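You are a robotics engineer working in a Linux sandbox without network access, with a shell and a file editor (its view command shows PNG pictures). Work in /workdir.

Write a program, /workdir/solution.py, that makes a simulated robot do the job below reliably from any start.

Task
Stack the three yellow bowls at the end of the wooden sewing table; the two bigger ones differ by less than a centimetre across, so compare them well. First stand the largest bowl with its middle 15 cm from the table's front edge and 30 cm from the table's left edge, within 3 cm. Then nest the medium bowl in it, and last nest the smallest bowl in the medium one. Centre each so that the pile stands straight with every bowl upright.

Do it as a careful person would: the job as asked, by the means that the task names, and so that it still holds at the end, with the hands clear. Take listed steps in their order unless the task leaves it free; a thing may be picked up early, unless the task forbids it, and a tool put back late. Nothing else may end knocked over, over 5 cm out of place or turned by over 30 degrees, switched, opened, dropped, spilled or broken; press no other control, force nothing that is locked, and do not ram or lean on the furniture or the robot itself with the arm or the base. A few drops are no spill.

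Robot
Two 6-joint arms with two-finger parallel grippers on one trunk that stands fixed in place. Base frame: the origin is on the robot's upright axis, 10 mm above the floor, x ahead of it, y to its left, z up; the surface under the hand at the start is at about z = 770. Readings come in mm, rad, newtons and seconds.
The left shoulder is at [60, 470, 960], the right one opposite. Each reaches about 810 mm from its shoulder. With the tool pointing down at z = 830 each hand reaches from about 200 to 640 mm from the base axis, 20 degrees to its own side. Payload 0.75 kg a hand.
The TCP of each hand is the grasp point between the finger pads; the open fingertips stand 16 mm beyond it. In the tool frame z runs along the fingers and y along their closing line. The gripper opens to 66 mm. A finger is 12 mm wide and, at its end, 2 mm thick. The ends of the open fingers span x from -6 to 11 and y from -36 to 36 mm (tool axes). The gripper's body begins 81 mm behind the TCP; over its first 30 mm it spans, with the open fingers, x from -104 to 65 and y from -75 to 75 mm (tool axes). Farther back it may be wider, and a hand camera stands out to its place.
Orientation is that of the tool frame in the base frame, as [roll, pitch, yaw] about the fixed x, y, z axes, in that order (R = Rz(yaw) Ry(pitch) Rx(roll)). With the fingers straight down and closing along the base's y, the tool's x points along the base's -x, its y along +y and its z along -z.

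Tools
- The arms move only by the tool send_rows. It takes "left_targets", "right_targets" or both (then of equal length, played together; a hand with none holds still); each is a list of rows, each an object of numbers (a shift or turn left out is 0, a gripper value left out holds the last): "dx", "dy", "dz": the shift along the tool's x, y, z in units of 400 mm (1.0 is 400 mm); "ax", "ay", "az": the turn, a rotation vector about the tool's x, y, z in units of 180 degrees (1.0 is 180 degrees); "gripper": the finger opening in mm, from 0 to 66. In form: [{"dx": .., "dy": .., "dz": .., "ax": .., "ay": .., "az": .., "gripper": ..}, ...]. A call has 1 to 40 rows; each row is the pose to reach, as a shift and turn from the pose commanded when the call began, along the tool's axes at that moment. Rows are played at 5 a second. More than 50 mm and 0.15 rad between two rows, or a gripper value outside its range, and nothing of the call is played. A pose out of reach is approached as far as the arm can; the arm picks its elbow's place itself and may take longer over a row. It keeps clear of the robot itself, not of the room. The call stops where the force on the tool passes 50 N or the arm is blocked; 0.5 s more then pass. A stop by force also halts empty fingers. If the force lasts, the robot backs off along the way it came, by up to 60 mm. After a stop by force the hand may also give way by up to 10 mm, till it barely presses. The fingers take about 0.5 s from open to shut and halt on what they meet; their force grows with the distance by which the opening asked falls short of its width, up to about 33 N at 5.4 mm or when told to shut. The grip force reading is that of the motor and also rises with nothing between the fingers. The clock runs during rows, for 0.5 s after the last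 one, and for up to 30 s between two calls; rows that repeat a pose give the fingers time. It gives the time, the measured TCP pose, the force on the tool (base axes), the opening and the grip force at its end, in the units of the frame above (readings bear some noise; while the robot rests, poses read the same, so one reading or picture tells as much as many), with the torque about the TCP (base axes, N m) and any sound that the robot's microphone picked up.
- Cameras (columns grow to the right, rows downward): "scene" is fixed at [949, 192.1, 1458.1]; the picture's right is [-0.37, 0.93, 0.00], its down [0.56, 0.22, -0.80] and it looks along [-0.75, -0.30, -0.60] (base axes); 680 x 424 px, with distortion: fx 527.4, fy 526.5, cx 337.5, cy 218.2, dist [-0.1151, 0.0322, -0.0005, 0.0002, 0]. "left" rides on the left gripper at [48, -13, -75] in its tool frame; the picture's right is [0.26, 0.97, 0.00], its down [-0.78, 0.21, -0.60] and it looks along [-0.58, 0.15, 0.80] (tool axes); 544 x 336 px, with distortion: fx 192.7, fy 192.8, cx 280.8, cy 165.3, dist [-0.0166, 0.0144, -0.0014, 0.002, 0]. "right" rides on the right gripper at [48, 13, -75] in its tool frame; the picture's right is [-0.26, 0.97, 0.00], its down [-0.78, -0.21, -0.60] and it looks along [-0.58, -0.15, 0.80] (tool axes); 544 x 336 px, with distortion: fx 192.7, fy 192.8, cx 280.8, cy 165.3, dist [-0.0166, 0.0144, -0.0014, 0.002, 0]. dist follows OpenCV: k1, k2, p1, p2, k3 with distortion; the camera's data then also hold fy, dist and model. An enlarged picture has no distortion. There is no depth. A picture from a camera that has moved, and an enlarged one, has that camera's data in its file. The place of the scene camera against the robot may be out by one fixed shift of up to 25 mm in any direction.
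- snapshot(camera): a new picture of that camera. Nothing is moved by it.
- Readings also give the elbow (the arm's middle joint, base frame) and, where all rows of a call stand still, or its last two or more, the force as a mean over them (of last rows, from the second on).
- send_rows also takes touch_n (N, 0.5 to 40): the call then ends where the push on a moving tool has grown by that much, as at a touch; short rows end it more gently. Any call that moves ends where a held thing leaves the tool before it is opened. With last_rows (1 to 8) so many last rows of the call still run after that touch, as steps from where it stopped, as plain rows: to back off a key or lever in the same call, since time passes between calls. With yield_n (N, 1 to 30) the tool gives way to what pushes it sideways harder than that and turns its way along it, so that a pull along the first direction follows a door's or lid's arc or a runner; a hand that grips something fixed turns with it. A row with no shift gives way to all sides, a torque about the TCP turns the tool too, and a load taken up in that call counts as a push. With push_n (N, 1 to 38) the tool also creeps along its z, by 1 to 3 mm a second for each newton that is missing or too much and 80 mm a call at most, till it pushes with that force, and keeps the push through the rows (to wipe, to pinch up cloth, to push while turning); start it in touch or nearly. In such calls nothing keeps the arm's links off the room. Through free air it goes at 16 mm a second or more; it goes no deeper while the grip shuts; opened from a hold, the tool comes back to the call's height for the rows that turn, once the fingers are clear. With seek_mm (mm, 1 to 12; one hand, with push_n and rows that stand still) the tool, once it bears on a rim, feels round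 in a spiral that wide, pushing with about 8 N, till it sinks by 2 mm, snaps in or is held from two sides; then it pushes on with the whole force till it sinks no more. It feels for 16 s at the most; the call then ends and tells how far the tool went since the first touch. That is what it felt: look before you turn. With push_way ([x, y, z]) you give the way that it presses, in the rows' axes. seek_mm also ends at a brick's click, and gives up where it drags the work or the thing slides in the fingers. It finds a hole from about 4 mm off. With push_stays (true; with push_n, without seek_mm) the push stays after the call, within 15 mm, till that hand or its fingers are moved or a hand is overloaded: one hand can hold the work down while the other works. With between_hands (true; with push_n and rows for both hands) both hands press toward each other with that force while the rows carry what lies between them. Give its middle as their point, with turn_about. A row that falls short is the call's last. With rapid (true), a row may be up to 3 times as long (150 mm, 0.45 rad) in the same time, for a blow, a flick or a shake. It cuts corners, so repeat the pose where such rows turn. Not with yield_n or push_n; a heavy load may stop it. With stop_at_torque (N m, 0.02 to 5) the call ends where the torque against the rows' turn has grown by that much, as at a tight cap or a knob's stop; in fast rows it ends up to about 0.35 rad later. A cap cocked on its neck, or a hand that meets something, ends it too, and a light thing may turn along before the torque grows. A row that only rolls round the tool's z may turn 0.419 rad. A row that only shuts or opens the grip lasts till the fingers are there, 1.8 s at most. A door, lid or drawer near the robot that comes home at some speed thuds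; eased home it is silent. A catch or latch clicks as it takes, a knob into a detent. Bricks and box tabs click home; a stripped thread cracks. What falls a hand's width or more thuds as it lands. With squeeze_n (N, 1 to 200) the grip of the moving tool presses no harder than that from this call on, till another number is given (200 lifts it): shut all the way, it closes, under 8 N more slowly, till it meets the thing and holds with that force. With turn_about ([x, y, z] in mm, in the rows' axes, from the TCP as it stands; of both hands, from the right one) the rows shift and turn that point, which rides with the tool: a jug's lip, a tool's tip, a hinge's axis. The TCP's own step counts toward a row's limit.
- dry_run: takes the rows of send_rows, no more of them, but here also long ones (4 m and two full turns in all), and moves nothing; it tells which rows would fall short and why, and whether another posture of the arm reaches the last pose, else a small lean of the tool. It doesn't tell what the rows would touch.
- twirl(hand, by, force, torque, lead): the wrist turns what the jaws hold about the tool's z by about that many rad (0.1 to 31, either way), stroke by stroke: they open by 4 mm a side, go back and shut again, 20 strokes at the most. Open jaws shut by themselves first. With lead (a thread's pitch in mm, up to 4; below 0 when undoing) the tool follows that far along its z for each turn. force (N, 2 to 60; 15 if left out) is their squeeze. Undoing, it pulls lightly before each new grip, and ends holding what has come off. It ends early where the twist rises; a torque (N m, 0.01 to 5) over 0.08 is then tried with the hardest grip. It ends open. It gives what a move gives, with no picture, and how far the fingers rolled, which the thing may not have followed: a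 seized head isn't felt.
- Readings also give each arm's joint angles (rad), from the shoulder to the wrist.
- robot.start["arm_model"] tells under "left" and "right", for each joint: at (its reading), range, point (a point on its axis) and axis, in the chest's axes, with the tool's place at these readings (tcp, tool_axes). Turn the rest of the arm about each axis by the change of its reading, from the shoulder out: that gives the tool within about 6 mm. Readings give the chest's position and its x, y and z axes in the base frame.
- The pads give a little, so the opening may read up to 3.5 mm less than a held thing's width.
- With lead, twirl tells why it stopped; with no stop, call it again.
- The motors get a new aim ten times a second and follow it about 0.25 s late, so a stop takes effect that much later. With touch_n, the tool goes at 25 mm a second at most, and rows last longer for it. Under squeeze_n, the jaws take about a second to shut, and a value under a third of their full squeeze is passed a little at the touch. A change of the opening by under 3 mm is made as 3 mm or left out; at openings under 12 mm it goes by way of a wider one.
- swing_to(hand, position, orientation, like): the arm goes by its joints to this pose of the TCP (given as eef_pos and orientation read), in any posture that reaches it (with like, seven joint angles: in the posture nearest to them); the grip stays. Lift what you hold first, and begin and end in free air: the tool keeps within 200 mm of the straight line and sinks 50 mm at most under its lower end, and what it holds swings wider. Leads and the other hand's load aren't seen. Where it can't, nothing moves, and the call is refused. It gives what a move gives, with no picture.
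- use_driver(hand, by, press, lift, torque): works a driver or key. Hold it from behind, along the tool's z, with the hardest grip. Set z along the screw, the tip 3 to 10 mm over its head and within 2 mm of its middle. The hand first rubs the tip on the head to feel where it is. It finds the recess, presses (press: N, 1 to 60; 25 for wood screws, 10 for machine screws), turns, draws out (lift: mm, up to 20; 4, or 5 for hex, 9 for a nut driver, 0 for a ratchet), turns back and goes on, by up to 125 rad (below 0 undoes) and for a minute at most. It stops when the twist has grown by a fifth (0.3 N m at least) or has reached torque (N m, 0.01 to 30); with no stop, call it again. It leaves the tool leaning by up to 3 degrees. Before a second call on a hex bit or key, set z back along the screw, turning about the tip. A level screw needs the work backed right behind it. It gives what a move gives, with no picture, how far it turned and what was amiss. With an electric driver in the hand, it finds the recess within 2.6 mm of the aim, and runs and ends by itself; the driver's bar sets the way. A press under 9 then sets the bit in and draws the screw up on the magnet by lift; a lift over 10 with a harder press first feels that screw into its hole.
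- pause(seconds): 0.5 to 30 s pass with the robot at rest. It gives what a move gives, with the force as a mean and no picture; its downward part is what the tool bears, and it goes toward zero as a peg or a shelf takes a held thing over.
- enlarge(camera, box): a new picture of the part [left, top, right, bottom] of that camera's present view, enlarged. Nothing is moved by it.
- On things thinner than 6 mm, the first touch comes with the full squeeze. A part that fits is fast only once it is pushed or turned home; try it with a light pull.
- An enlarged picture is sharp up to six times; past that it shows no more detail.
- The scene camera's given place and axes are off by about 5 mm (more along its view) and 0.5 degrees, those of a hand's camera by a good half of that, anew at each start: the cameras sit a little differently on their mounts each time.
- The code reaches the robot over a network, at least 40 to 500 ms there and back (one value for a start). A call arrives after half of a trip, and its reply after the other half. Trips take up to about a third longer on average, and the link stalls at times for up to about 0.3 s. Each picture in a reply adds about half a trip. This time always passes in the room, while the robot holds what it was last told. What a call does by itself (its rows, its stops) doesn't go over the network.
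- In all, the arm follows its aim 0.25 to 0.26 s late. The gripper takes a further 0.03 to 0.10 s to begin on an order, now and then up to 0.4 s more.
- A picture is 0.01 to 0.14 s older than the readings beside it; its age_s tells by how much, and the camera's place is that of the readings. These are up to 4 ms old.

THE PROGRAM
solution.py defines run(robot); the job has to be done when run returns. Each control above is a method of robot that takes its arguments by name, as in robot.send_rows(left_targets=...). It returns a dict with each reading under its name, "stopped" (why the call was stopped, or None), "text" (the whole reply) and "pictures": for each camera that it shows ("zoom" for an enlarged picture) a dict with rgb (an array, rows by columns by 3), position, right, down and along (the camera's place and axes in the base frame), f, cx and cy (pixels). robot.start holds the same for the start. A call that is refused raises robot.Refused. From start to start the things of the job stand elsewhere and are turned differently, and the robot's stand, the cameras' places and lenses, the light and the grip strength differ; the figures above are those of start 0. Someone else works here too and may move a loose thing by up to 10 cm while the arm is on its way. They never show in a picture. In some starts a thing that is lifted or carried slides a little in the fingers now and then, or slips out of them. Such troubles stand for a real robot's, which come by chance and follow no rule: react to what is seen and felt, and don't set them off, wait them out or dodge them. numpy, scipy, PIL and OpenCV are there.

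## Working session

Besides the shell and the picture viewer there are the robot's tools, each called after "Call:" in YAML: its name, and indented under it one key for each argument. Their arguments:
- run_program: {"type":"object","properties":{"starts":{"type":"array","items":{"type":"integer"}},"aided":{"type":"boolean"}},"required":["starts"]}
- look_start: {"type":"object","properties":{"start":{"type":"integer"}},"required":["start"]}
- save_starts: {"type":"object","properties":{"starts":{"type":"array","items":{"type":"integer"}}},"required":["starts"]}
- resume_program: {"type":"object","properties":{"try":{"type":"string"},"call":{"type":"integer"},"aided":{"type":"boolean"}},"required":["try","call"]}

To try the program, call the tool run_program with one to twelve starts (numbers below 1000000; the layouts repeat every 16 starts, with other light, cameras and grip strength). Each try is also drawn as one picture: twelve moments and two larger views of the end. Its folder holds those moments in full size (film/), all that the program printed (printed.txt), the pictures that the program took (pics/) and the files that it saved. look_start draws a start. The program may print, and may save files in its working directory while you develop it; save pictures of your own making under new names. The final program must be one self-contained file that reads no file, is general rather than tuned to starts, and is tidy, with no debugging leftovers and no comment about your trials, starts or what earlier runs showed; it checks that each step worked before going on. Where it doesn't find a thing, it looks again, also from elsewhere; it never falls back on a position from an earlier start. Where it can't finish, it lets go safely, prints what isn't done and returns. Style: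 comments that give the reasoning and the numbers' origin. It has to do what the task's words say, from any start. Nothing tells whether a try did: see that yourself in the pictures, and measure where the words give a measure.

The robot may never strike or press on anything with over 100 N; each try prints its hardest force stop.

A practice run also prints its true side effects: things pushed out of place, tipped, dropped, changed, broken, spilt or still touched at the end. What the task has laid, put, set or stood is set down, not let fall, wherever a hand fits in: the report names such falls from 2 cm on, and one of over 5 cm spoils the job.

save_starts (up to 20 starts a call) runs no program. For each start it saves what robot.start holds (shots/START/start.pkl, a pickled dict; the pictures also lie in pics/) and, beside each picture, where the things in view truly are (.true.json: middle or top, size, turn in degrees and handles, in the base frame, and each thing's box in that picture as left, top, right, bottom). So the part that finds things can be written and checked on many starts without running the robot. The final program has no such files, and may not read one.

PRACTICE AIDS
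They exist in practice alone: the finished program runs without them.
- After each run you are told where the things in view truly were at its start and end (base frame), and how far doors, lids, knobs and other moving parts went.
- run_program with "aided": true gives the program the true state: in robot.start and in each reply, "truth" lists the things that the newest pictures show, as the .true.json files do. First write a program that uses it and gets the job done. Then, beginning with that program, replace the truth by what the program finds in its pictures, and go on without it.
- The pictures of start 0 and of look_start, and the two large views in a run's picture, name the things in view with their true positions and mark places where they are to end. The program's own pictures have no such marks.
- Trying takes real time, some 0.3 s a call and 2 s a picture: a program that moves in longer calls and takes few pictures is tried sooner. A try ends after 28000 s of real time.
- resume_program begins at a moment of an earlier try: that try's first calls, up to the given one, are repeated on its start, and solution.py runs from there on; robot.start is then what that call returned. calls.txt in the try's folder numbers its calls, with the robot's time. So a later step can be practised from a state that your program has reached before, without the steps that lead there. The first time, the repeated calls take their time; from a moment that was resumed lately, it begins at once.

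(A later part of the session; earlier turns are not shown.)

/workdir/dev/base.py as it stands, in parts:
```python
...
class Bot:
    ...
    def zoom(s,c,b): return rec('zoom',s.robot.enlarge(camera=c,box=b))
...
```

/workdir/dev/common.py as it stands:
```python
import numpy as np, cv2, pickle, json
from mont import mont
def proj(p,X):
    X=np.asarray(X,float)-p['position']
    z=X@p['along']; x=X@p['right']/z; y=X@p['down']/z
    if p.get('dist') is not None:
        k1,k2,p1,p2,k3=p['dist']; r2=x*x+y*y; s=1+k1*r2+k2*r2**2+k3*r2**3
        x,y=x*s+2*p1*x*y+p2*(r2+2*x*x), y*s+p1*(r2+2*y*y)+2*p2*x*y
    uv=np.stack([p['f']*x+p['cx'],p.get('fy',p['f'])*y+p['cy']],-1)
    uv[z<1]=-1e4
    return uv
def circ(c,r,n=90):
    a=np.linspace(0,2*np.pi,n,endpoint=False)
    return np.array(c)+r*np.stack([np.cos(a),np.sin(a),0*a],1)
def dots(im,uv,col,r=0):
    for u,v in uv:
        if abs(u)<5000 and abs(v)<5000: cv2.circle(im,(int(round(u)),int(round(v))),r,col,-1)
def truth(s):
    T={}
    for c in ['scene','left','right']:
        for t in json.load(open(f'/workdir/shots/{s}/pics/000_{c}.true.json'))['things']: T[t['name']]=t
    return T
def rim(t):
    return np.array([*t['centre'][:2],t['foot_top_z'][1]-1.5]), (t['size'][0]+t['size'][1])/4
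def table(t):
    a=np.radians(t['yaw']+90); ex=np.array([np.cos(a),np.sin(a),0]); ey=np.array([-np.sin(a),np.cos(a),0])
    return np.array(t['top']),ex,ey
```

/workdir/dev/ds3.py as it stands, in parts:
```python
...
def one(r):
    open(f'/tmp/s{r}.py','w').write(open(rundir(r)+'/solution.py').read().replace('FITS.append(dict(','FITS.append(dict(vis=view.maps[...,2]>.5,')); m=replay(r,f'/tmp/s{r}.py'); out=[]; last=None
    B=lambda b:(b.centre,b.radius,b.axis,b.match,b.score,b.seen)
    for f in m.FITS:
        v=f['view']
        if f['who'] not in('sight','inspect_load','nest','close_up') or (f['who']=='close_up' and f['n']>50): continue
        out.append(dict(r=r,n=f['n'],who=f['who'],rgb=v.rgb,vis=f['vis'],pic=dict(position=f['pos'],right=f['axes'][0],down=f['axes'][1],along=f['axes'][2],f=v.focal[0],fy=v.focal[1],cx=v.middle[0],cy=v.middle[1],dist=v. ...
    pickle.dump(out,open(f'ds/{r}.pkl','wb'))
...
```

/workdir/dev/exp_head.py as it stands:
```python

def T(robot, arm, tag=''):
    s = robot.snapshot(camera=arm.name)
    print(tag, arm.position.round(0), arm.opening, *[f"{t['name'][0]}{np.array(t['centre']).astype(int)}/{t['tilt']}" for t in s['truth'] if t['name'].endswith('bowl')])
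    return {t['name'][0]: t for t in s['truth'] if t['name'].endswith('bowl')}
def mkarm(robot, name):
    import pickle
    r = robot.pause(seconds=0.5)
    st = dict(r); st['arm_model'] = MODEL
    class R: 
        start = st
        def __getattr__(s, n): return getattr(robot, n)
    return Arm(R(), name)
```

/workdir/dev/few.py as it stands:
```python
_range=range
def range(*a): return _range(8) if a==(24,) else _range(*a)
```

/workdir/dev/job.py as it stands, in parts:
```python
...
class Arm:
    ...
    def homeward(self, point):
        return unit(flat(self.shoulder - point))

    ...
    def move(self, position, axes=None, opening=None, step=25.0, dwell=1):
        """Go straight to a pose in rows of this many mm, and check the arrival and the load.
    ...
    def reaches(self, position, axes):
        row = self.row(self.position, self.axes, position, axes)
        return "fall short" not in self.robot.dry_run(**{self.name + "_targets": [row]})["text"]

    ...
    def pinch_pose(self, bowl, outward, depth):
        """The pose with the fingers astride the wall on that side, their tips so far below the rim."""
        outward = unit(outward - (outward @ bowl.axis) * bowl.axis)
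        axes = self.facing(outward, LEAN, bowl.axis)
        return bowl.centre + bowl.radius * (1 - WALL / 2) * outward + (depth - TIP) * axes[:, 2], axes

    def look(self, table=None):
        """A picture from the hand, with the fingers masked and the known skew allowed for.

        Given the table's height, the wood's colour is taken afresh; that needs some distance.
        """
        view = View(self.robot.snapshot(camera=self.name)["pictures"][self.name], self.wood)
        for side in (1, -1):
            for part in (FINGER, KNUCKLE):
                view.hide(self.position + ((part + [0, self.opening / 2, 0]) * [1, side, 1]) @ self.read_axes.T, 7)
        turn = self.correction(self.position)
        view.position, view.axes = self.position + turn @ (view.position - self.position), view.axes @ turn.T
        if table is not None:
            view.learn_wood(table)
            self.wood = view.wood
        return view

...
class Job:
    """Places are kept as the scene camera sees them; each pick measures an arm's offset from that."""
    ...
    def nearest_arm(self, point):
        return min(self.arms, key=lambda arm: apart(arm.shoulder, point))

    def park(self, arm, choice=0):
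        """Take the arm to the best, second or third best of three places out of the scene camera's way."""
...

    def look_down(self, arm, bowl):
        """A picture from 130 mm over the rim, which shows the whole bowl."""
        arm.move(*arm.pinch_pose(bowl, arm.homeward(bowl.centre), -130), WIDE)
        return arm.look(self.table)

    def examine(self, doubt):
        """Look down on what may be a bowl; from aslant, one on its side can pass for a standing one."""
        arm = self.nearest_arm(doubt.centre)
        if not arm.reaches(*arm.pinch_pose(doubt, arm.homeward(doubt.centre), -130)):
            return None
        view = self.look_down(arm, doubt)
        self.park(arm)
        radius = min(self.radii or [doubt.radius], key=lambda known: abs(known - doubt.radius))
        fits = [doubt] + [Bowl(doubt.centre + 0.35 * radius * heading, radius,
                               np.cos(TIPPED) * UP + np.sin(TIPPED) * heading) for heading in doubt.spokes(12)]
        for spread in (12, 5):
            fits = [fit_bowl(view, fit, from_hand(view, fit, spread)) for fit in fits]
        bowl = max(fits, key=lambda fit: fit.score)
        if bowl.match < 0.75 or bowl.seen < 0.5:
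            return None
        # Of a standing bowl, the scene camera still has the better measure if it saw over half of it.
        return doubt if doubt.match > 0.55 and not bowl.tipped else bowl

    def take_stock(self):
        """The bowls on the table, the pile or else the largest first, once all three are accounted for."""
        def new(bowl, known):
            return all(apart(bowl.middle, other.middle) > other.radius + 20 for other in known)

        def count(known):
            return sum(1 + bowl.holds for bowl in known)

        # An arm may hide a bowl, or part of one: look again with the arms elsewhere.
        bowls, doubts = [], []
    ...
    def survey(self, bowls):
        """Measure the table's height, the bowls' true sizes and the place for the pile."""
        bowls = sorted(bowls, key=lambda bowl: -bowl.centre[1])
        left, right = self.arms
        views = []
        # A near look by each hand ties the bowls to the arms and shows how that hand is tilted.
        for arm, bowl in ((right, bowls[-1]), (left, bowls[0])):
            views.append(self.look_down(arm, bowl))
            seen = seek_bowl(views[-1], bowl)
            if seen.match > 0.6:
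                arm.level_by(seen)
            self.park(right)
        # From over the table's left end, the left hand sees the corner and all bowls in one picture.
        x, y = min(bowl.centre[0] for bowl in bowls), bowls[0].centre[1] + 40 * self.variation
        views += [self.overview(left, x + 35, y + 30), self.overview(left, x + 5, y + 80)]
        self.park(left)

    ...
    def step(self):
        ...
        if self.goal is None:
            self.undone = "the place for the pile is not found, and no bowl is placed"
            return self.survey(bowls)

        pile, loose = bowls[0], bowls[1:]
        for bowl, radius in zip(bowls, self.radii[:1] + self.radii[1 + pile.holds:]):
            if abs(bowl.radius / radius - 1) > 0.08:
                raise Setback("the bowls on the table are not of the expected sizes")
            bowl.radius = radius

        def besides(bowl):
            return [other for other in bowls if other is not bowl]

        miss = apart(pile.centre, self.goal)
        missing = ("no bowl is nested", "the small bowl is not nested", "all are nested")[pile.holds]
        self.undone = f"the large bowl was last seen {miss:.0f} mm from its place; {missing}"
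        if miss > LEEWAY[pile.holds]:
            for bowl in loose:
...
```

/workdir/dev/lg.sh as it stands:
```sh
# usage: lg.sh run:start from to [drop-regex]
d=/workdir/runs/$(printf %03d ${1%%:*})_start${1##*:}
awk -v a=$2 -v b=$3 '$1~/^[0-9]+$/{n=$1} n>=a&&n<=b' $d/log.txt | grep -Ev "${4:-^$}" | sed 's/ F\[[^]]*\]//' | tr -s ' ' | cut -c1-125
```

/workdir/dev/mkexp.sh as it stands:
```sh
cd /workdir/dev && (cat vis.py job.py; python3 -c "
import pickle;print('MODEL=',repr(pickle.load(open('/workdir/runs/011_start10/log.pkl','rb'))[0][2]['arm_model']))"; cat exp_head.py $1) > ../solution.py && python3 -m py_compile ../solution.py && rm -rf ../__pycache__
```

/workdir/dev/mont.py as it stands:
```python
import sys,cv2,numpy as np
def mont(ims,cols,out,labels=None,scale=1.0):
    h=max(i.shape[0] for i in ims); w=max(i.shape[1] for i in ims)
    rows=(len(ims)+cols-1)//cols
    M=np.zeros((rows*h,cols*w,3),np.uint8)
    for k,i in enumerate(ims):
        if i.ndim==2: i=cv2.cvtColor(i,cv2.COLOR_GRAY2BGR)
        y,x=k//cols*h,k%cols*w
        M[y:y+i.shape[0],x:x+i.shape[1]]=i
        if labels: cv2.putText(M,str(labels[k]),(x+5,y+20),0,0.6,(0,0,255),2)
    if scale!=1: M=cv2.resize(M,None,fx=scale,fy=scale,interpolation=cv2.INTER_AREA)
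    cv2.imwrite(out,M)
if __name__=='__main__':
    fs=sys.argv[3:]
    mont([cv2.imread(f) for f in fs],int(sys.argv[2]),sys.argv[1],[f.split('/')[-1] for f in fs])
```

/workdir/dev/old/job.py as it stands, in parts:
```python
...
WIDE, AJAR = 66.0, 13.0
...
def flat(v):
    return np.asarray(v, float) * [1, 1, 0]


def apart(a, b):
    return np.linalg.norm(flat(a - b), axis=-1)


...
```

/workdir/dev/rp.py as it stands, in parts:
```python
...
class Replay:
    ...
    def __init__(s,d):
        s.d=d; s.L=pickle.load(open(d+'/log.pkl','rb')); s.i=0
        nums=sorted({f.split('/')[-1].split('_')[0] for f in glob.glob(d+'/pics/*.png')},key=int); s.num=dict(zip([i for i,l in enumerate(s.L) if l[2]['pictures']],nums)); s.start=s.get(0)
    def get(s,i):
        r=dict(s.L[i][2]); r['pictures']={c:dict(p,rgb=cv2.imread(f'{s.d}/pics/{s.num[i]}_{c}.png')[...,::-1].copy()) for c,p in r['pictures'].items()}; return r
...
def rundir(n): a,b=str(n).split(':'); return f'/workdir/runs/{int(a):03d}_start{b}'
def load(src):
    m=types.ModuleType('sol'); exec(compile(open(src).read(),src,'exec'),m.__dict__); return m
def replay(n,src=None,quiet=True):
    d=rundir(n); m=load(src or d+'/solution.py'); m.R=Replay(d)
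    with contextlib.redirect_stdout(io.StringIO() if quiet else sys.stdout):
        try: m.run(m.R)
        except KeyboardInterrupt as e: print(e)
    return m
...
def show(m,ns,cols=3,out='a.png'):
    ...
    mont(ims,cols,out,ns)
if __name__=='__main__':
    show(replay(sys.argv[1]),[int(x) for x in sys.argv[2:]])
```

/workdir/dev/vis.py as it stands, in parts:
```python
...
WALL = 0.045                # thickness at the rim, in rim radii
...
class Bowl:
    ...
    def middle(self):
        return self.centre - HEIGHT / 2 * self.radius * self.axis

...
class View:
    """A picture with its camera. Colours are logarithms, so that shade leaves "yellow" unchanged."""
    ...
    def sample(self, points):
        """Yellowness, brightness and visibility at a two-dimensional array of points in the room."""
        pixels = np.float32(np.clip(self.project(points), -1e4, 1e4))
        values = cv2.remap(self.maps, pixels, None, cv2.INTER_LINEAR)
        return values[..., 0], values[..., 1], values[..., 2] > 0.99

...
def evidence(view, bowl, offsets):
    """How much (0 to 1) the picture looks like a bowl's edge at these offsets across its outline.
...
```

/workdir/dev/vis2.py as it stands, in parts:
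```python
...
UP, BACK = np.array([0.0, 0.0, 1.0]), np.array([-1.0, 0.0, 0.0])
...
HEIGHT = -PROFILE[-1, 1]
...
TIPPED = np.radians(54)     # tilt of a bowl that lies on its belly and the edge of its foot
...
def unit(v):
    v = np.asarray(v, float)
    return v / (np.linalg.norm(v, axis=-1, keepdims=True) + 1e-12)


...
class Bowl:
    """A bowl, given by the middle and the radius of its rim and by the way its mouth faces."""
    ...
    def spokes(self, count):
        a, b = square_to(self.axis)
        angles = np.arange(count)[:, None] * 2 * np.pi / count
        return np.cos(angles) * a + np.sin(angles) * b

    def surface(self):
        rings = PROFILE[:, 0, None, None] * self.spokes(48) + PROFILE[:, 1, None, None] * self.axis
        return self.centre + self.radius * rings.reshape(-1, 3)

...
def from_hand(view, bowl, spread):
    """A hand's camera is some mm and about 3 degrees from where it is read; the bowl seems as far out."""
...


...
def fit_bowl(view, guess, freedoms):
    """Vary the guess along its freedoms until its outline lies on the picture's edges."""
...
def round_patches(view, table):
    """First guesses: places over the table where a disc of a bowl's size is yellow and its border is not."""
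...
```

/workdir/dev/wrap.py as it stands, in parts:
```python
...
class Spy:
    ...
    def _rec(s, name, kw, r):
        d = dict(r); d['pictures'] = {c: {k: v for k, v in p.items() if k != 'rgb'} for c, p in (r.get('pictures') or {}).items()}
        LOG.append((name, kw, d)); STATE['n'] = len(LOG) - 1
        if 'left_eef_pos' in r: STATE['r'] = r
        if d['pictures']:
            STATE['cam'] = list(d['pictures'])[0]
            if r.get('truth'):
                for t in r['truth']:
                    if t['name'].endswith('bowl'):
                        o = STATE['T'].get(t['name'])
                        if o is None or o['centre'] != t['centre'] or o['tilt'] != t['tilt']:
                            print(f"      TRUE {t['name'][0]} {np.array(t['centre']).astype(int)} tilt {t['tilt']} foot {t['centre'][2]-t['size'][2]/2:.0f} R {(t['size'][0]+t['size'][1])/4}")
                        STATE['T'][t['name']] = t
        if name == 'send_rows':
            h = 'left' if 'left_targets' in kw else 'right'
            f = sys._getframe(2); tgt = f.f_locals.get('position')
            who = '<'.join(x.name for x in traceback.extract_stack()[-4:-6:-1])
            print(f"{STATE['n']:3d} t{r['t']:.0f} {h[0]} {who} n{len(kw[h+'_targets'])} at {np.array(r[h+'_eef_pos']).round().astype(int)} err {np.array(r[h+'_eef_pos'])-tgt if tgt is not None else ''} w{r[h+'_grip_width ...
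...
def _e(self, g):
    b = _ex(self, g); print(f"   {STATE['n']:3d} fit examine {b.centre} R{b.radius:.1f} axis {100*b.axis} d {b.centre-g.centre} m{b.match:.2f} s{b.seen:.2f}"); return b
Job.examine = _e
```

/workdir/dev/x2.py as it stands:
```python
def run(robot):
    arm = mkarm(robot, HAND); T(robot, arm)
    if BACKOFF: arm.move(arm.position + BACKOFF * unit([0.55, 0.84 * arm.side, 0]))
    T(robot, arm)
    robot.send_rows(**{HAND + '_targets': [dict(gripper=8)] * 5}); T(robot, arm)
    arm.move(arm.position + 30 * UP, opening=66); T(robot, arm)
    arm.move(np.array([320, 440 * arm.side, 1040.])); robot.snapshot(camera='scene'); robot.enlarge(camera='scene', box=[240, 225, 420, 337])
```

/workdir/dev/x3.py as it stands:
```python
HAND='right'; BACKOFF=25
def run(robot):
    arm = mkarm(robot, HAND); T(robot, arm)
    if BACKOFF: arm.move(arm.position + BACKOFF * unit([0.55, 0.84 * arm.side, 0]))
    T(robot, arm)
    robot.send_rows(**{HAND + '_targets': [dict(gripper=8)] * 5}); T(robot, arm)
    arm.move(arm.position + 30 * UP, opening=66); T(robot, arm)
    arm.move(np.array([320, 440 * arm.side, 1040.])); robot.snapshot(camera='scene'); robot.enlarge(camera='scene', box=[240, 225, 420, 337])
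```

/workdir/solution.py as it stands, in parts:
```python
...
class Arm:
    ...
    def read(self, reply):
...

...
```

Call:
resume_program:
  try: "017_start28"
  call: 96
  aided: true

```text
start 28: the program ran to its end; ended at 159 s after 11 calls; force stops 0; side effects: none; picture: runs/021_start28/film.png
truly, at the start (base frame, mm): large bowl middle [445.0, -220.0, 830.0], turned 90.0 degrees; medium bowl middle [351.0, 174.0, 828.0], turned 154.0 degrees; small bowl middle [288.0, -182.0, 819.0], turned 176.0 degrees; marking chalk middle [536.0, -231.0, 790.0], turned -131.0 degrees; coat button middle [555.0, -289.0, 788.0], turned 113.0 degrees; pattern weight middle [555.0, -330.0, 805.0], turned 90.0 degrees; pattern weight middle [575.0, -390.0, 805.0], turned 90.0 degrees; pattern weight middle [555.0, -450.0, 805.0], turned 90.0 degrees; hem piece middle [552.0, -28.0, 786.0], its own corners [[635.0, -102.0, 786.0], [639.0, 36.0, 787.0], [472.0, 43.0, 787.0], [468.0, -94.0, 787.0]], 100% lying open; hand crank machine crank middle [775.0, -335.0, 992.0], turned to 0.0 degrees (shut 0.0, open 360.0)
truly, at the end (base frame, mm): large bowl middle [366.0, -23.0, 830.0], turned 112.0 degrees; medium bowl middle [366.0, -23.0, 837.0], turned 137.0 degrees; small bowl middle [365.0, -20.0, 833.0], turned 141.0 degrees; pattern weight middle [555.0, -450.0, 805.0], turned 90.0 degrees; pattern weight middle [555.0, -330.0, 805.0], turned 90.0 degrees; pattern weight middle [575.0, -390.0, 805.0], turned 90.0 degrees; coat button middle [555.0, -289.0, 788.0], turned 113.0 degrees; marking chalk middle [536.0, -231.0, 790.0], turned -131.0 degrees; tracing sheet middle [574.0, -610.0, 786.0], its own corners [[664.0, -681.0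, 786.0], [665.0, -541.0, 786.0], [485.0, -540.0, 786.0], [484.0, -680.0, 786.0]], 100% lying open
truly, parts that move: hand crank machine crank turns from 0 (shut) to 360 (open) degrees: 0 at the start, 0 to 0 on the way, 0 at the end; hand crank machine bobbin drawer slides from 0 (shut) to 55 (open) mm: 0 at the start, 0 to 0 on the way, 0 at the end; light pad key slides from 0 (shut) to 3 (open) mm: -0 at the start, -0 to -0 on the way, -0 at the end; hand crank machine needle bar slides from 0 (shut) to 24 (open) mm: 0 at the start, 0 to 0 on the way, 0 at the end; hand crank machine foot lever turns from 0 (shut) to 50 (open) degrees: 0 at the start, 0 to 0 on the way, 0 at the end; hand crank machine presser foot slides from 0 (shut) to 13 (open) mm: 0 at the start, 0 to 0 on the way, 0 at the end
 [335. -67. 968.] 3.4 l[369 -24 830]/0 m[369 -24 837]/0 s[366 -23 934]/4
 [347. -85. 959.] 3.4 l[369 -24 830]/0 m[369 -24 837]/0 s[378 -41 923]/4
 [347. -85. 959.] 3.4 l[366 -23 830]/0 m[366 -23 837]/0 s[365 -20 833]/0
 [348. -84. 996.] 65.9 l[366 -23 830]/0 m[366 -23 837]/0 s[365 -20 833]/0
```

```bash
cd /workdir/dev && (echo "HAND='left'; BACKOFF=25"; cat x2.py) > x3.py; sh mkexp.sh x3.py
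```

```text
(no output)
```

Call:
resume_program:
  try: "017_start28"
  call: 59
  aided: true

```text
start 28: the program ran to its end; ended at 101 s after 11 calls; force stops 0; side effects: none; picture: runs/022_start28/film.png
truly, at the start (base frame, mm): large bowl middle [445.0, -220.0, 830.0], turned 90.0 degrees; medium bowl middle [351.0, 174.0, 828.0], turned 154.0 degrees; small bowl middle [288.0, -182.0, 819.0], turned 176.0 degrees; marking chalk middle [536.0, -231.0, 790.0], turned -131.0 degrees; coat button middle [555.0, -289.0, 788.0], turned 113.0 degrees; pattern weight middle [555.0, -330.0, 805.0], turned 90.0 degrees; pattern weight middle [575.0, -390.0, 805.0], turned 90.0 degrees; pattern weight middle [555.0, -450.0, 805.0], turned 90.0 degrees; hem piece middle [552.0, -28.0, 786.0], its own corners [[635.0, -102.0, 786.0], [639.0, 36.0, 787.0], [472.0, 43.0, 787.0], [468.0, -94.0, 787.0]], 100% lying open; hand crank machine crank middle [775.0, -335.0, 992.0], turned to 0.0 degrees (shut 0.0, open 360.0)
truly, at the end (base frame, mm): large bowl middle [375.0, -14.0, 830.0], turned 116.0 degrees; medium bowl middle [374.0, -14.0, 837.0], turned 140.0 degrees; small bowl middle [288.0, -182.0, 819.0], turned 176.0 degrees; pattern weight middle [555.0, -450.0, 805.0], turned 90.0 degrees; pattern weight middle [555.0, -330.0, 805.0], turned 90.0 degrees; pattern weight middle [575.0, -390.0, 805.0], turned 90.0 degrees; coat button middle [555.0, -289.0, 788.0], turned 113.0 degrees; marking chalk middle [536.0, -231.0, 790.0], turned -131.0 degrees; tracing sheet middle [574.0, -610.0, 786.0], its own corners [[664.0, -681.0, 786.0], [665.0, -541.0, 786.0], [485.0, -540.0, 786.0], [484.0, -680.0, 786.0]], 100%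 lying open
truly, parts that move: hand crank machine crank turns from 0 (shut) to 360 (open) degrees: 0 at the start, 0 to 0 on the way, 0 at the end; hand crank machine bobbin drawer slides from 0 (shut) to 55 (open) mm: 0 at the start, 0 to 0 on the way, 0 at the end; light pad key slides from 0 (shut) to 3 (open) mm: -0 at the start, -0 to -0 on the way, -0 at the end; hand crank machine needle bar slides from 0 (shut) to 24 (open) mm: 0 at the start, 0 to 0 on the way, 0 at the end; hand crank machine foot lever turns from 0 (shut) to 50 (open) degrees: 0 at the start, 0 to 0 on the way, 0 at the end; hand crank machine presser foot slides from 0 (shut) to 13 (open) mm: 0 at the start, 0 to 0 on the way, 0 at the end
 [338.  38. 979.] 4.8 l[365 -22 830]/0 m[375 -20 936]/0 s[ 288 -182  819]/0
 [351.  57. 969.] 4.8 l[365 -22 830]/0 m[387   0 923]/1 s[ 288 -182  819]/0
 [351.  57. 969.] 4.8 l[375 -14 830]/0 m[374 -14 837]/1 s[ 288 -182  819]/0
 [ 351.   56. 1007.] 65.9 l[375 -14 830]/0 m[374 -14 837]/1 s[ 288 -182  819]/0
```

```bash
cd /workdir/dev && cat > drop.py <<'E'
_step=Job.step
def _first(s):
    Job.step=_step; arm=s.arms[HAND]
    arm.move(arm.position + BACKOFF * unit([0.55, 0.84 * arm.side, 0]) + 8 * UP)
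    s.robot.send_rows(**{arm.name + '_targets': [dict(gripper=10)] * 5})
Job.step=_first
E
(echo "HAND=0; BACKOFF=50"; cat drop.py few.py) > x3.py; python3 mkrun.py 17:28 x3.py
```

```text
(no output)
```

Call:
resume_program:
  try: "017_start28"
  call: 59
  aided: true

```text
start 28: the program ran to its end; ended at 127 s after 21 calls; force stops 0; side effects: bowl tipped; picture: runs/023_start28/film.png
truly, at the start (base frame, mm): large bowl middle [445.0, -220.0, 830.0], turned 90.0 degrees; medium bowl middle [351.0, 174.0, 828.0], turned 154.0 degrees; small bowl middle [288.0, -182.0, 819.0], turned 176.0 degrees; marking chalk middle [536.0, -231.0, 790.0], turned -131.0 degrees; coat button middle [555.0, -289.0, 788.0], turned 113.0 degrees; pattern weight middle [555.0, -330.0, 805.0], turned 90.0 degrees; pattern weight middle [575.0, -390.0, 805.0], turned 90.0 degrees; pattern weight middle [555.0, -450.0, 805.0], turned 90.0 degrees; hem piece middle [552.0, -28.0, 786.0], its own corners [[635.0, -102.0, 786.0], [639.0, 36.0, 787.0], [472.0, 43.0, 787.0], [468.0, -94.0, 787.0]], 100% lying open; hand crank machine crank middle [775.0, -335.0, 992.0], turned to 0.0 degrees (shut 0.0, open 360.0)
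truly, at the end (base frame, mm): large bowl middle [368.0, -16.0, 830.0], turned 175.0 degrees; medium bowl middle [489.0, 136.0, 839.0], turned 124.0 degrees; small bowl middle [288.0, -182.0, 819.0], turned 176.0 degrees; tracing sheet middle [574.0, -610.0, 786.0], its own corners [[664.0, -681.0, 786.0], [665.0, -541.0, 786.0], [485.0, -540.0, 786.0], [484.0, -680.0, 786.0]], 100% lying open; pattern weight middle [555.0, -450.0, 805.0], turned 90.0 degrees; quilt square middle [551.0, -828.0, 786.0], its own corners [[624.0, -907.0, 787.0], [628.0, -759.0, 786.0], [481.0, -751.0, 786.0], [477.0, -899.0, 786.0]], 100% lying open
truly, parts that move: hand crank machine crank turns from 0 (shut) to 360 (open) degrees: 0 at the start, 0 to 0 on the way, 0 at the end; hand crank machine bobbin drawer slides from 0 (shut) to 55 (open) mm: 0 at the start, 0 to 0 on the way, 0 at the end; hand crank machine presser foot slides from 0 (shut) to 13 (open) mm: 0 at the start, 0 to 0 on the way, 0 at the end; hand crank machine feed dog slides from -3 (shut) to 3 (open) mm: 0 at the start, 0 to 0 on the way, 0 at the end
Traceback (most recent call last):
AttributeError: 'NoneType' object has no attribute 'centre'
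```

```bash
cd /workdir/dev && sh lg.sh 23:28 0 200 'fit|park|pick<|depth|settle' | cut -c1-100 | head -70
```

```text
 TRUE l [365 -22 830] tilt 0 foot 786 R 73.5
 TRUE m [374 -21 933] tilt 1 foot 890 R 69.75
 TRUE s [ 288 -182 819] tilt 0 foot 786 R 56.25
 1 t91 l _first<run n4 at [364 77 978] err [-0.8 -2.5 -9.8] w4.8 
 2 t93 l run<run n5 at [364 77 984] err w9.7 
 TRUE l [368 -16 830] tilt 0 foot 786 R 73.5
 TRUE m [489 136 839] tilt 54 foot 796 R 69.75
 17 t122 l look_down<examine n21 at [422 187 985] err [ 1.6 4.9 -8.3] w65.9 
Traceback (most recent call last):
 File "solution.py", line 1066, in run
 try: _run(Spy(robot))
 ~~~~^^^^^^^^^^^^
 File "solution.py", line 997, in run
 if job.step():
 ~~~~~~~~^^
 File "solution.py", line 957, in step
 bowls = self.take_stock()
 File "solution.py", line 1094, in _t
 r = _ts(self); print(' stock', [(b.centre[:2].round().astype(int).tolist(), round(b.radius, 1), b.h
 File "solution.py", line 789, in take_stock
 elif new(doubt := doubts.pop(), bowls) and (bowl := self.examine(doubt)):
 ~~~~~~~~~~~~^^^^^^^
 File "solution.py", line 1101, in _e
AttributeError: 'NoneType' object has no attribute 'centre'
```

```bash
cd /workdir/dev && sed -i 's/b = _ex(self, g); print(/b = _ex(self, g); print("    examine None") if b is None else print(/' wrap.py && cat > t21.py <<'E'
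from rp import *
d=rundir(sys.argv[1]); s=open(d+'/solution.py').read(); open('/tmp/r.py','w').write(s[:s.index('_r2=run')])
_i=Replay.__init__
def init(s,d):
    s.d=d; s.L=pickle.load(open(d+'/log.pkl','rb')); s.i=0; k=[i for i,l in enumerate(s.L) if l[2]['pictures']]
    nums=sorted({f.split('/')[-1].split('_')[0] for f in glob.glob(d+'/pics/*.png')},key=int)[-len(k):]; s.num=dict(zip(k,nums)); s.start=s.get(0)
Replay.__init__=init
m=replay(sys.argv[1],'/tmp/r.py'); ns=[int(x) for x in sys.argv[2:]]
for n in ns:
    F=sorted([f for f in m.FITS if f['n']==n],key=lambda f:-f['fit'].score)
    for f in F[:3]: b=f['fit']; print(n,b.centre,round(b.radius),100*b.axis,round(b.match,2),round(b.score,2),round(b.seen,2))
    for f in F[1:]:
        if f['who']=='examine': m.FITS=[g for g in m.FITS if g is not f]
show(m,ns,len(ns))
E
grep "fit close" ../runs/023_start28/log.txt | tr -s ' ' | cut -c1-100| head -4; python3 t21.py 23:28 5 18
```

```text
 5 fit close_up [368.4 -15.6 871.9] R75.4 tilt [0. 0.] d [-0.2 0.9 0.7] m0.92 s1.00 l err [ 0.4 0.4 
 6 fit close_up [ 289. -183. 850.4] R57.2 tilt [0. 0.] d [1.7 1.6 0.3] m0.92 s1.00 s err [ 1. -1. -1
 7 fit close_up [492.6 124. 851.9] R58.5 tilt [0. 0.] d [2.7 0.8 2.1] m0.65 s0.52 m err [ 3.6 -12. -
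 11 fit close_up [477.8 114.6 842.9] R50.9 tilt [0. 0.] d [ 7.5 -5.2 0.4] m0.41 s0.75 m err [-11.2 -
5 [368.4 -15.6 871.9] 75 [  0.   0. 100.] 0.92 0.54 1.0
```

View /workdir/dev/a.png

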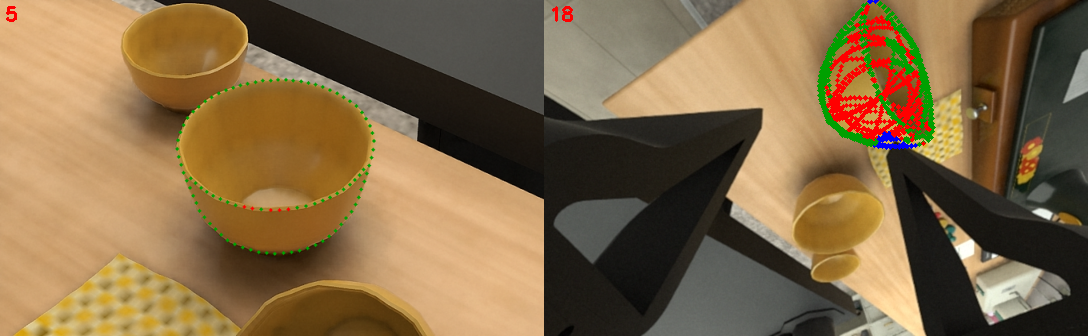

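```bash
cd /workdir/dev && python3 - <<'E'
s=open('job.py').read()
def rep(a,b):
    global s
    assert a in s, a
    s=s.replace(a,b)
rep(s[s.index('    def look_down('):s.index('    def take_stock(')],'''    def examine(self, doubt):
        """Look down on what may be a bowl; from aslant, one on its side can pass for a standing one."""
        arm = self.nearest_arm(doubt.centre)
        pose = arm.viewing_pose(doubt, 170)
        if not arm.reaches(*pose):
            return None
        arm.move(*pose, WIDE)
        view = arm.look(self.table)
        self.park(arm)
        patches = [patch for patch in round_patches(view, self.table) if apart(patch.centre, doubt.centre) < 70]
        foot = flat((patches + [doubt])[0].centre) + self.table * UP
        # A hand can't tell the two big bowls apart. With a size between theirs, the other one decides.
        sizes = [np.mean(self.radii[:2]), self.radii[2]] if self.radii else [doubt.radius]
        axes = [UP, *(np.cos(TIPPED) * UP + np.sin(TIPPED) * doubt.spokes(12))]
        # Whether it stands or lies, the middle of the round belly is 0.8 radii over the table.
        fits = [Bowl(foot + size * (0.8 * UP + (HEIGHT - 0.8) * axis), size, axis) for size in sizes for axis in axes]
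        for spread in (12, 5):
            fits = [fit_bowl(view, fit, from_hand(view, fit, spread)) for fit in fits]
        bowl = max(fits, key=lambda fit: fit.score - abs(fit.surface()[:, 2].min() - self.table) / 400)
        if bowl.match < 0.7 or bowl.seen < 0.5:
            return None
        # Of a standing bowl, the scene camera has the better measure, if it got the size right.
        if not bowl.tipped and doubt.match > 0.55 and abs(doubt.radius / bowl.radius - 1) < 0.07:
            bowl.centre, bowl.axis, bowl.holds = doubt.centre, UP, doubt.holds
        return bowl

''')
rep('''            views.append(self.look_down(arm, bowl))
''','''            arm.move(*arm.viewing_pose(bowl, 130), WIDE)
            views.append(arm.look(self.table))
''')
rep('''    def look(self, table=None):''','''    def viewing_pose(self, bowl, height):
        """The pose with the fingertips so far over the rim; from 100 mm on, all the bowl is in view."""
        return self.pinch_pose(bowl, self.homeward(bowl.centre), -height)

    def look(self, table=None):''')
rep("            bowl.radius = radius\n","            bowl.radius, bowl.axis = radius, UP\n")
rep("bowl.centre, bowl.axis, bowl.holds = doubt.centre, UP, doubt.holds","bowl.centre, bowl.holds = doubt.centre, doubt.holds")
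open('job.py','w').write(s)
E
python3 mkrun.py 17:28 x3.py
```

```text
(no output)
```

Call:
resume_program:
  try: "017_start28"
  call: 59
  aided: true

```text
start 28: the program ran to its end; ended at 417 s after 177 calls; force stops 0; side effects: none; picture: runs/024_start28/film.png
truly, at the start (base frame, mm): large bowl middle [445.0, -220.0, 830.0], turned 90.0 degrees; medium bowl middle [351.0, 174.0, 828.0], turned 154.0 degrees; small bowl middle [288.0, -182.0, 819.0], turned 176.0 degrees; marking chalk middle [536.0, -231.0, 790.0], turned -131.0 degrees; coat button middle [555.0, -289.0, 788.0], turned 113.0 degrees; pattern weight middle [555.0, -330.0, 805.0], turned 90.0 degrees; pattern weight middle [575.0, -390.0, 805.0], turned 90.0 degrees; pattern weight middle [555.0, -450.0, 805.0], turned 90.0 degrees; hem piece middle [552.0, -28.0, 786.0], its own corners [[635.0, -102.0, 786.0], [639.0, 36.0, 787.0], [472.0, 43.0, 787.0], [468.0, -94.0, 787.0]], 100% lying open; hand crank machine crank middle [775.0, -335.0, 992.0], turned to 0.0 degrees (shut 0.0, open 360.0)
truly, at the end (base frame, mm): large bowl middle [373.0, -18.0, 830.0], turned -89.0 degrees; medium bowl middle [373.0, -18.0, 837.0], turned -63.0 degrees; small bowl middle [316.0, -223.0, 819.0], turned 114.0 degrees; pattern weight middle [555.0, -450.0, 805.0], turned 90.0 degrees; pattern weight middle [555.0, -330.0, 805.0], turned 90.0 degrees; pattern weight middle [575.0, -390.0, 805.0], turned 90.0 degrees; coat button middle [555.0, -289.0, 788.0], turned 113.0 degrees; marking chalk middle [536.0, -231.0, 790.0], turned -131.0 degrees; tracing sheet middle [574.0, -610.0, 786.0], its own corners [[664.0, -681.0, 786.0], [665.0, -541.0, 786.0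], [485.0, -540.0, 786.0], [484.0, -680.0, 786.0]], 100% lying open
truly, parts that move: hand crank machine crank turns from 0 (shut) to 360 (open) degrees: 0 at the start, 0 to 0 on the way, 0 at the end; hand crank machine bobbin drawer slides from 0 (shut) to 55 (open) mm: 0 at the start, 0 to 0 on the way, 0 at the end; hand crank machine needle bar slides from 0 (shut) to 24 (open) mm: 0 at the start, 0 to 0 on the way, 0 at the end; hand crank machine presser foot slides from 0 (shut) to 13 (open) mm: 0 at the start, 0 to 0 on the way, 0 at the end; hand crank machine foot lever turns from 0 (shut) to 50 (open) degrees: 0 at the start, 0 to 0 on the way, 0 at the end; hand crank machine feed dog slides from -3 (shut) to 3 (open) mm: 0 at the start, 0 to 0 on the way, 0 at the end
Setback: the right arm fell short (no reason given).
Setback: the pile is not where it was seen last.
Setback: the pile is not where it was seen last.
Setback: the bowl is not where it was seen last.
Not done: the large bowl was last seen 13 mm from its place; the small bowl is not nested.
```

```bash
cd /workdir/dev && sh lg.sh 24:28 0 200 'fit [^e]|park|pick<|depth|settle|release' | cut -c1-100 | head -50
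```

```text
 TRUE l [365 -22 830] tilt 0 foot 786 R 73.5
 TRUE m [375 -20 936] tilt 0 foot 894 R 69.75
 TRUE s [ 288 -182 819] tilt 0 foot 786 R 56.25
 1 t91 l _first<run n4 at [364 77 978] err [-1.4 -2.2 -9.1] w4.8 
 2 t93 l run<run n5 at [364 77 983] err w9.7 
 TRUE l [360 -38 830] tilt 0 foot 786 R 73.5
 TRUE m [369 -25 880] tilt 47 foot 838 R 69.75
 13 t120 r overview<take_stock n19 at [ 380 -239 1147] err [ 0.3 1.3 -6.1] w65.7 
 16 t128 l overview<take_stock n19 at [ 382 238 1148] err [ 2.4 -1.6 -5.4] w65.9 
 19 t134 r overview<take_stock n7 at [ 383 -400 1150] err [ 2.8 -0.2 -3.3] w65.7 
 23 t142 r examine<_e n16 at [ 516 -126 1011] err [ 2. -1.8 -5.8] w65.7 
 25 fit examine [534. -50.9 848. ] R57.3 axis [46.2 67.4 57.7] d [-51. 19.8 12.1] m0.75 s1.00
 stock [([361, -38], 76.0, 0, False), ([534, -51], 57.3, 0, True), ([289, -183], 57.2, 0, False)]
 26 t152 r set_upright<step n19 at [523 -75 986] err [ -9.3 -23.6 -4.3] w15.5 REACH 
 28 t153 r set_upright<step n4 at [526 -65 954] err [-10.7 -18. 21.5] w15.5 REACH 
Setback: the right arm fell short (no reason given).
 stock [([361, -38], 75.9, 1, False), ([289, -183], 57.3, 0, False)]
 TRUE s [ 291 -181 849] tilt 1 foot 816 R 56.25
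 44 t177 r carry_low<nest n3 at [ 274 -235 901] err [-0.6 -0.4 -0.9] w4.4 
 45 t180 r carry_low<nest n11 at [ 396 -199 899] err [-1.2 1.1 -1.9] w4.4 
 TRUE s [ 441 -170 875] tilt 1 foot 842 R 56.25
 47 t182 r nest<step n4 at [ 397 -200 954] err [ 0.6 -0.7 -1.3] w4.4 
 48 t185 r nest<step n9 at [324 -83 956] err [ 2.1 -3.3 0.9] w4.4 
 TRUE l [372 -17 830] tilt 0 foot 786 R 73.5
 TRUE m [374 -2 880] tilt 47 foot 838 R 69.75
 TRUE s [359 -41 933] tilt 1 foot 900 R 56.25
Setback: the pile is not where it was seen last.
 50 t186 r put_back<run n2 at [324 -82 963] err [-0.8 0.9 -3.9] w4.4 
 51 t189 r put_back<run n9 at [ 247 -220 964] err [-1.3 1.7 3.7] w4.4 
 52 t193 r put_back<run n17 at [ 251 -216 842] err [3.3 3.7 5.9] w4.4 
 TRUE s [ 288 -175 820] tilt 2 foot 787 R 56.25
 TRUE s [ 287 -175 819] tilt 0 foot 786 R 56.25
 stock [([372, -16], 75.2, 1, False), ([288, -176], 57.2, 0, False)]
 TRUE s [ 290 -175 847] tilt 1 foot 814 R 56.25
 71 t221 r carry_low<nest n2 at [ 274 -228 879] err [ 0.3 0. -0.3] w3.4 
 72 t224 r carry_low<nest n10 at [ 408 -179 879] err [-2.1 0.6 -1. ] w3.4 
 TRUE s [ 454 -150 846] tilt 1 foot 813 R 56.25
 74 t226 r nest<step n6 at [ 409 -180 958] err [ 0.8 -1.5 -4.9] w3.4 
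 75 t229 r nest<step n9 at [337 -62 968] err [ 3.7 -2.4 3.2] w3.4 
 TRUE l [381 13 830] tilt 0 foot 786 R 73.5
 TRUE m [377 29 880] tilt 47 foot 838 R 69.75
 TRUE s [371 -20 929] tilt 3 foot 896 R 56.25
Setback: the pile is not where it was seen last.
 77 t231 r put_back<run n2 at [337 -61 969] err [0.3 0.5 0.2] w3.4 
 78 t234 r put_back<run n10 at [ 240 -214 980] err [-3.8 0.1 0.6] w3.4 
 79 t238 r put_back<run n17 at [ 241 -214 857] err [1.7 0.3 1.1] w3.4 
 TRUE l [380 14 830] tilt 0 foot 786 R 73.5
 TRUE s [ 279 -171 819] tilt 1 foot 786 R 56.25
 TRUE s [ 279 -171 819] tilt 0 foot 786 R 56.25
 stock [([381, 14], 75.6, 1, False), ([280, -172], 57.3, 0, False)]
```

```bash
cd /workdir/dev && grep "fit close" ../runs/024_start28/log.txt | grep -v "s err" | tr -s ' ' | cut -c1-90| head -5;  sh lg.sh 24:28 84 125 'fit |park|depth|settle|release' | cut -c1-80 | head -16; python3 - <<'E'
import cv2,glob,numpy as np
from mont import mont
f=sorted(glob.glob('../runs/024_start28/pics/*zoom.png')); g=sorted(glob.glob('../runs/024_start28/pics/*left.png')); h=sorted(glob.glob('../runs/024_start28/pics/*right.png'))
print([x[-14:] for x in f[:9]+g[:3]+h[:3]])
mont([cv2.resize(cv2.imread(x),(408,252),interpolation=cv2.INTER_AREA) for x in f[:9:2]+[g[1]]],3,'a.png')
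E
```

```text
 6 fit close_up [360.6 -37.6 872.6] R76.0 tilt [0. 0.] d [-0.1 0.7 0.9] m0.81 s1.00 l err 
 33 fit close_up [360.6 -37.6 872.5] R75.9 tilt [0. 0.] d [-0.3 0.4 0.9] m0.82 s1.00 l err
 60 fit close_up [372.3 -16.4 871.7] R75.2 tilt [0. 0.] d [-0.1 0.7 0.5] m0.89 s1.00 l err
 87 fit close_up [380.6 14.2 872.1] R75.6 tilt [0. 0.] d [-0.3 0.2 0.5] m0.85 s1.00 l err 
 109 fit close_up [368.3 -47. 872. ] R75.5 tilt [0. 0.] d [-0.2 0.4 0.9] m0.97 s1.00 l err
 TRUE s [ 279 -171 819] tilt 0 foot 786 R 56.25
 stock [([381, 14], 75.6, 1, False), ([280, -172], 57.3, 0, False)]
 89 t254 l pick<stand n16 at [366 115 974] err [ 2.5 1.7 -5.1] w44.1 
 91 t256 l pick<stand n6 at [372 91 907] err [-0.3 0.4 0.4] w44.1 
 TRUE l [384 -3 830] tilt 0 foot 786 R 73.5
 TRUE m [384 -3 837] tilt 1 foot 794 R 69.75
 93 t259 l pick<stand n6 at [378 68 871] err [-0.8 -0.5 -0.7] w44.1 
 95 t266 l pick<stand n5 at [379 67 871] err [ 0.3 -0.9 -0.1] w7.3 
 96 t267 l pick<stand n2 at [377 69 872] err [-1.8 1.7 -7.1] w7.3 
 TRUE l [381 2 830] tilt 1 foot 786 R 73.5
 TRUE m [381 2 838] tilt 1 foot 796 R 69.75
 98 t272 l carry_low<stand n17 at [338 20 886] err [ 0.4 1.3 -1.7] w8.4 
 TRUE l [368 -38 839] tilt 5 foot 794 R 73.5
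 TRUE m [368 -38 847] tilt 4 foot 804 R 69.75
102 t276 l stand<step n3 at [337 16 884] err [-0.4 -2. 6.8] w8.4 
 TRUE l [366 -45 840] tilt 2 foot 796 R 73.5
['s/082_zoom.png', 's/083_zoom.png', 's/116_zoom.png', 's/117_zoom.png', 's/147_zoom.png', 's/148_zoom.png', 's/177_zoom.png', 's/178_zoom.png', 's/202_zoom.png', 's/097_left.png', 's/181_left.png', 's/183_left.png', '/093_right.png', '/101_right.png', '/106_right.png']
```

View /workdir/dev/a.png

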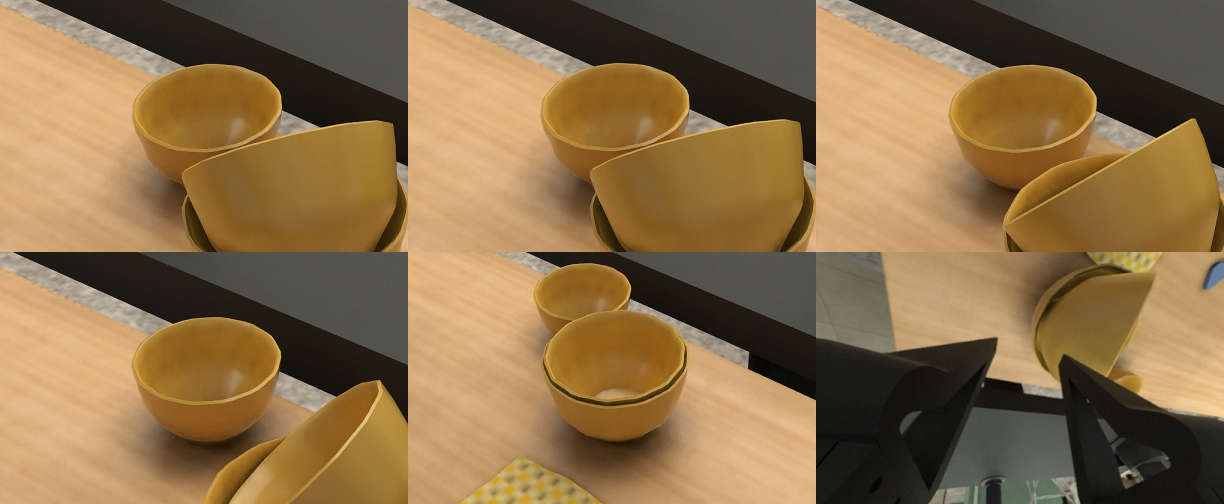

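```bash
cd /workdir/dev && cat > t22.py <<'E'
from rp import *
from multiprocessing import Pool
import vis,os
def init(s,d):
    s.d=d; s.L=pickle.load(open(d+'/log.pkl','rb')); s.i=0; k=[i for i,l in enumerate(s.L) if l[2]['pictures']]
    nums=sorted({f.split('/')[-1].split('_')[0] for f in glob.glob(d+'/pics/*.png')},key=int)[-len(k):]; s.num=dict(zip(k,nums)); s.start=s.get(0)
Replay.__init__=init
def get(r):
    p=f'/tmp/z{r}.pkl'
    if not os.path.exists(p):
        open(f'/tmp/s{r}.py','w').write(open(rundir(r)+'/solution.py').read().split('_r2=run')[0]); m=replay(r,f'/tmp/s{r}.py')
        pickle.dump([dict(n=f['n'],wood=v.wood,b=(f['fit'].centre,f['fit'].radius),m=f['fit'].match,h=f['fit'].holds,pic=dict(rgb=v.rgb,position=f['pos'],right=f['axes'][0],down=f['axes'][1],along=f['axes'][2],f=v.focal[0],fy=v.focal[1],cx=v.middle[0],cy=v.middle[1])) for f in m.FITS if f['who']=='close_up' for v in [f['view']]],open(p,'wb'))
    return pickle.load(open(p,'rb'))
def one(r):
    o=[]
    for d in get(r):
        v=vis.View(d['pic'],d['wood']); b=vis.Bowl(*d['b']); P,N,st,seen=vis.evidence(v,b,np.arange(-3,5,.5))
        far=(P-b.centre)@vis.unit(vis.flat(v.position-b.centre))<-.5*b.radius
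        o.append((round(float(np.median(st[far].max(1))),2),r,d['n'],round(float(d['m']),2),d['h']))
    return o
if __name__=='__main__':
    with Pool(2) as P: o=sorted(sum(P.map(one,sys.argv[1:]),[]))
    print(len(o),o[:14])
E
python3 t22.py 24:28 19:{16..25} 17:28 17:46 17:68 15:73
```

```text
210 [(0.18, '24:28', 87, 0.85, 1), (0.39, '24:28', 6, 0.81, 0), (0.41, '24:28', 33, 0.82, 1), (0.41, '24:28', 60, 0.89, 1), (0.44, '17:46', 72, 0.94, 1), (0.44, '24:28', 109, 0.97, 1), (0.47, '19:17', 66, 1.0, 0), (0.49, '19:17', 4, 0.99, 0), (0.49, '19:17', 19, 0.99, 0), (0.49, '19:17', 122, 1.0, 2), (0.5, '19:17', 39, 1.0, 0), (0.5, '19:17', 92, 1.0, 1), (0.51, '17:46', 44, 0.89, 0), (0.52, '15:73', 58, 0.89, 0)]
```

```bash
cd /workdir/dev && python3 t21.py 24:28 6 60 87 >/dev/null
```

```text
(no output)
```

View /workdir/dev/a.png

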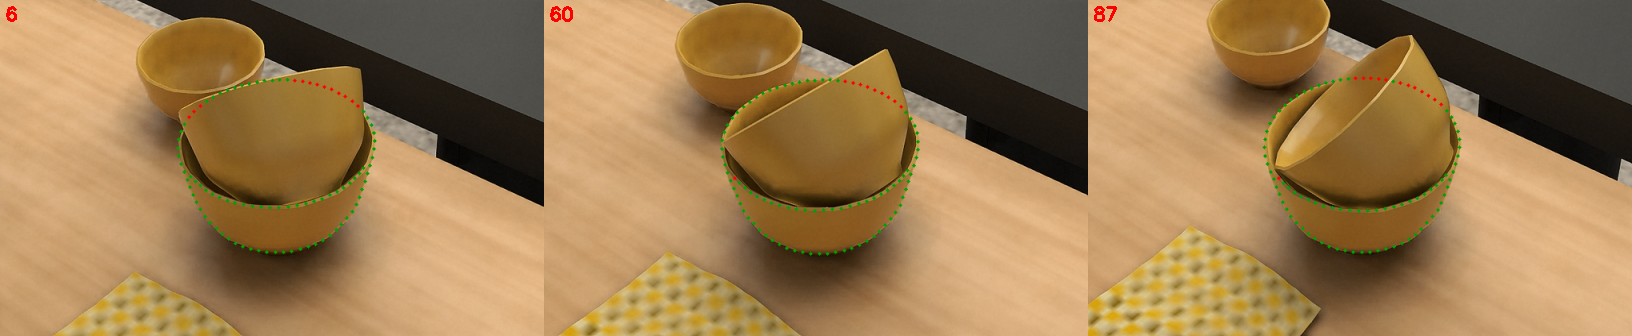

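```bash
cd /workdir/dev && python3 -c "
import pickle;Z=pickle.load(open('zooms.pkl','rb'));print(len(Z),[type(x) for x in Z[0]] if not isinstance(Z[0],dict) else Z[0].keys())"; grep -l zooms.pkl t*.py; cat > t23.py <<'E'
from t22 import *
from vis import *
def met(view,pile):
    spokes = pile.spokes(72); facing = spokes @ unit(flat(view.position - pile.centre))
    near = pile.centre + pile.radius * (1 - WALL) * spokes[facing > 0.35, None]
    light = view.sample(near + np.arange(-7, 13, 0.5)[:, None] * UP)[1]
    step=light[:,4:]-light[:,:-4]
    return round(float(np.median(np.minimum(np.maximum.accumulate(-step,1),step).max(1))),2)
o={}
for r in sys.argv[1:]:
    for d in get(r): o.setdefault('c' if r=='24:28' and d['n'] in(6,33,60,87) else min(d['h'],1),[]).append(met(View(d['pic'],d['wood']),Bowl(*d['b'])))
for k,v in o.items(): v.sort(); print(k,len(v),v[:6],v[-6:])
E
python3 t23.py 24:28 19:{16..25} 17:28 17:46 17:68 15:73; cat $(grep -l zooms.pkl t*.py | tail -1) | tail -8
```

```text
41 dict_keys(['s', 'n', 'T', 'wood', 'b', 'pic'])
t9.py
0 175 [0.0, 0.0, 0.0, 0.0, 0.0, 0.0] [0.03, 0.03, 0.03, 0.03, 0.03, 0.03]
c 4 [0.14, 0.15, 0.21, 0.29] [0.14, 0.15, 0.21, 0.29]
1 31 [0.4, 0.4, 0.43, 0.45, 0.45, 0.45] [0.71, 0.72, 0.73, 0.73, 0.74, 0.74]
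Z=pickle.load(open('zooms.pkl','rb')); O={0:[],1:[],2:[]}
for z in Z:
    if z['T']['large bowl']['tilt']>20: continue
    v=View(z['pic']); v.wood=z['wood']; b=Bowl(*z['b']); b=fit_bowl(v,b,standing(b,0.04))
    R=np.array([sum(z['T'][k+' bowl']['size'][:2])/4 for k in('large','medium','small')])
    if z['n']==0: r0=b.radius
    O[z['n']].append(np.r_[np.concatenate(nested_in(v,b,R*r0/R[0])),b.radius-r0,b.match])
for n in O: A=np.array(O[n]); print(n,len(A),A.min(0),A.max(0))
```

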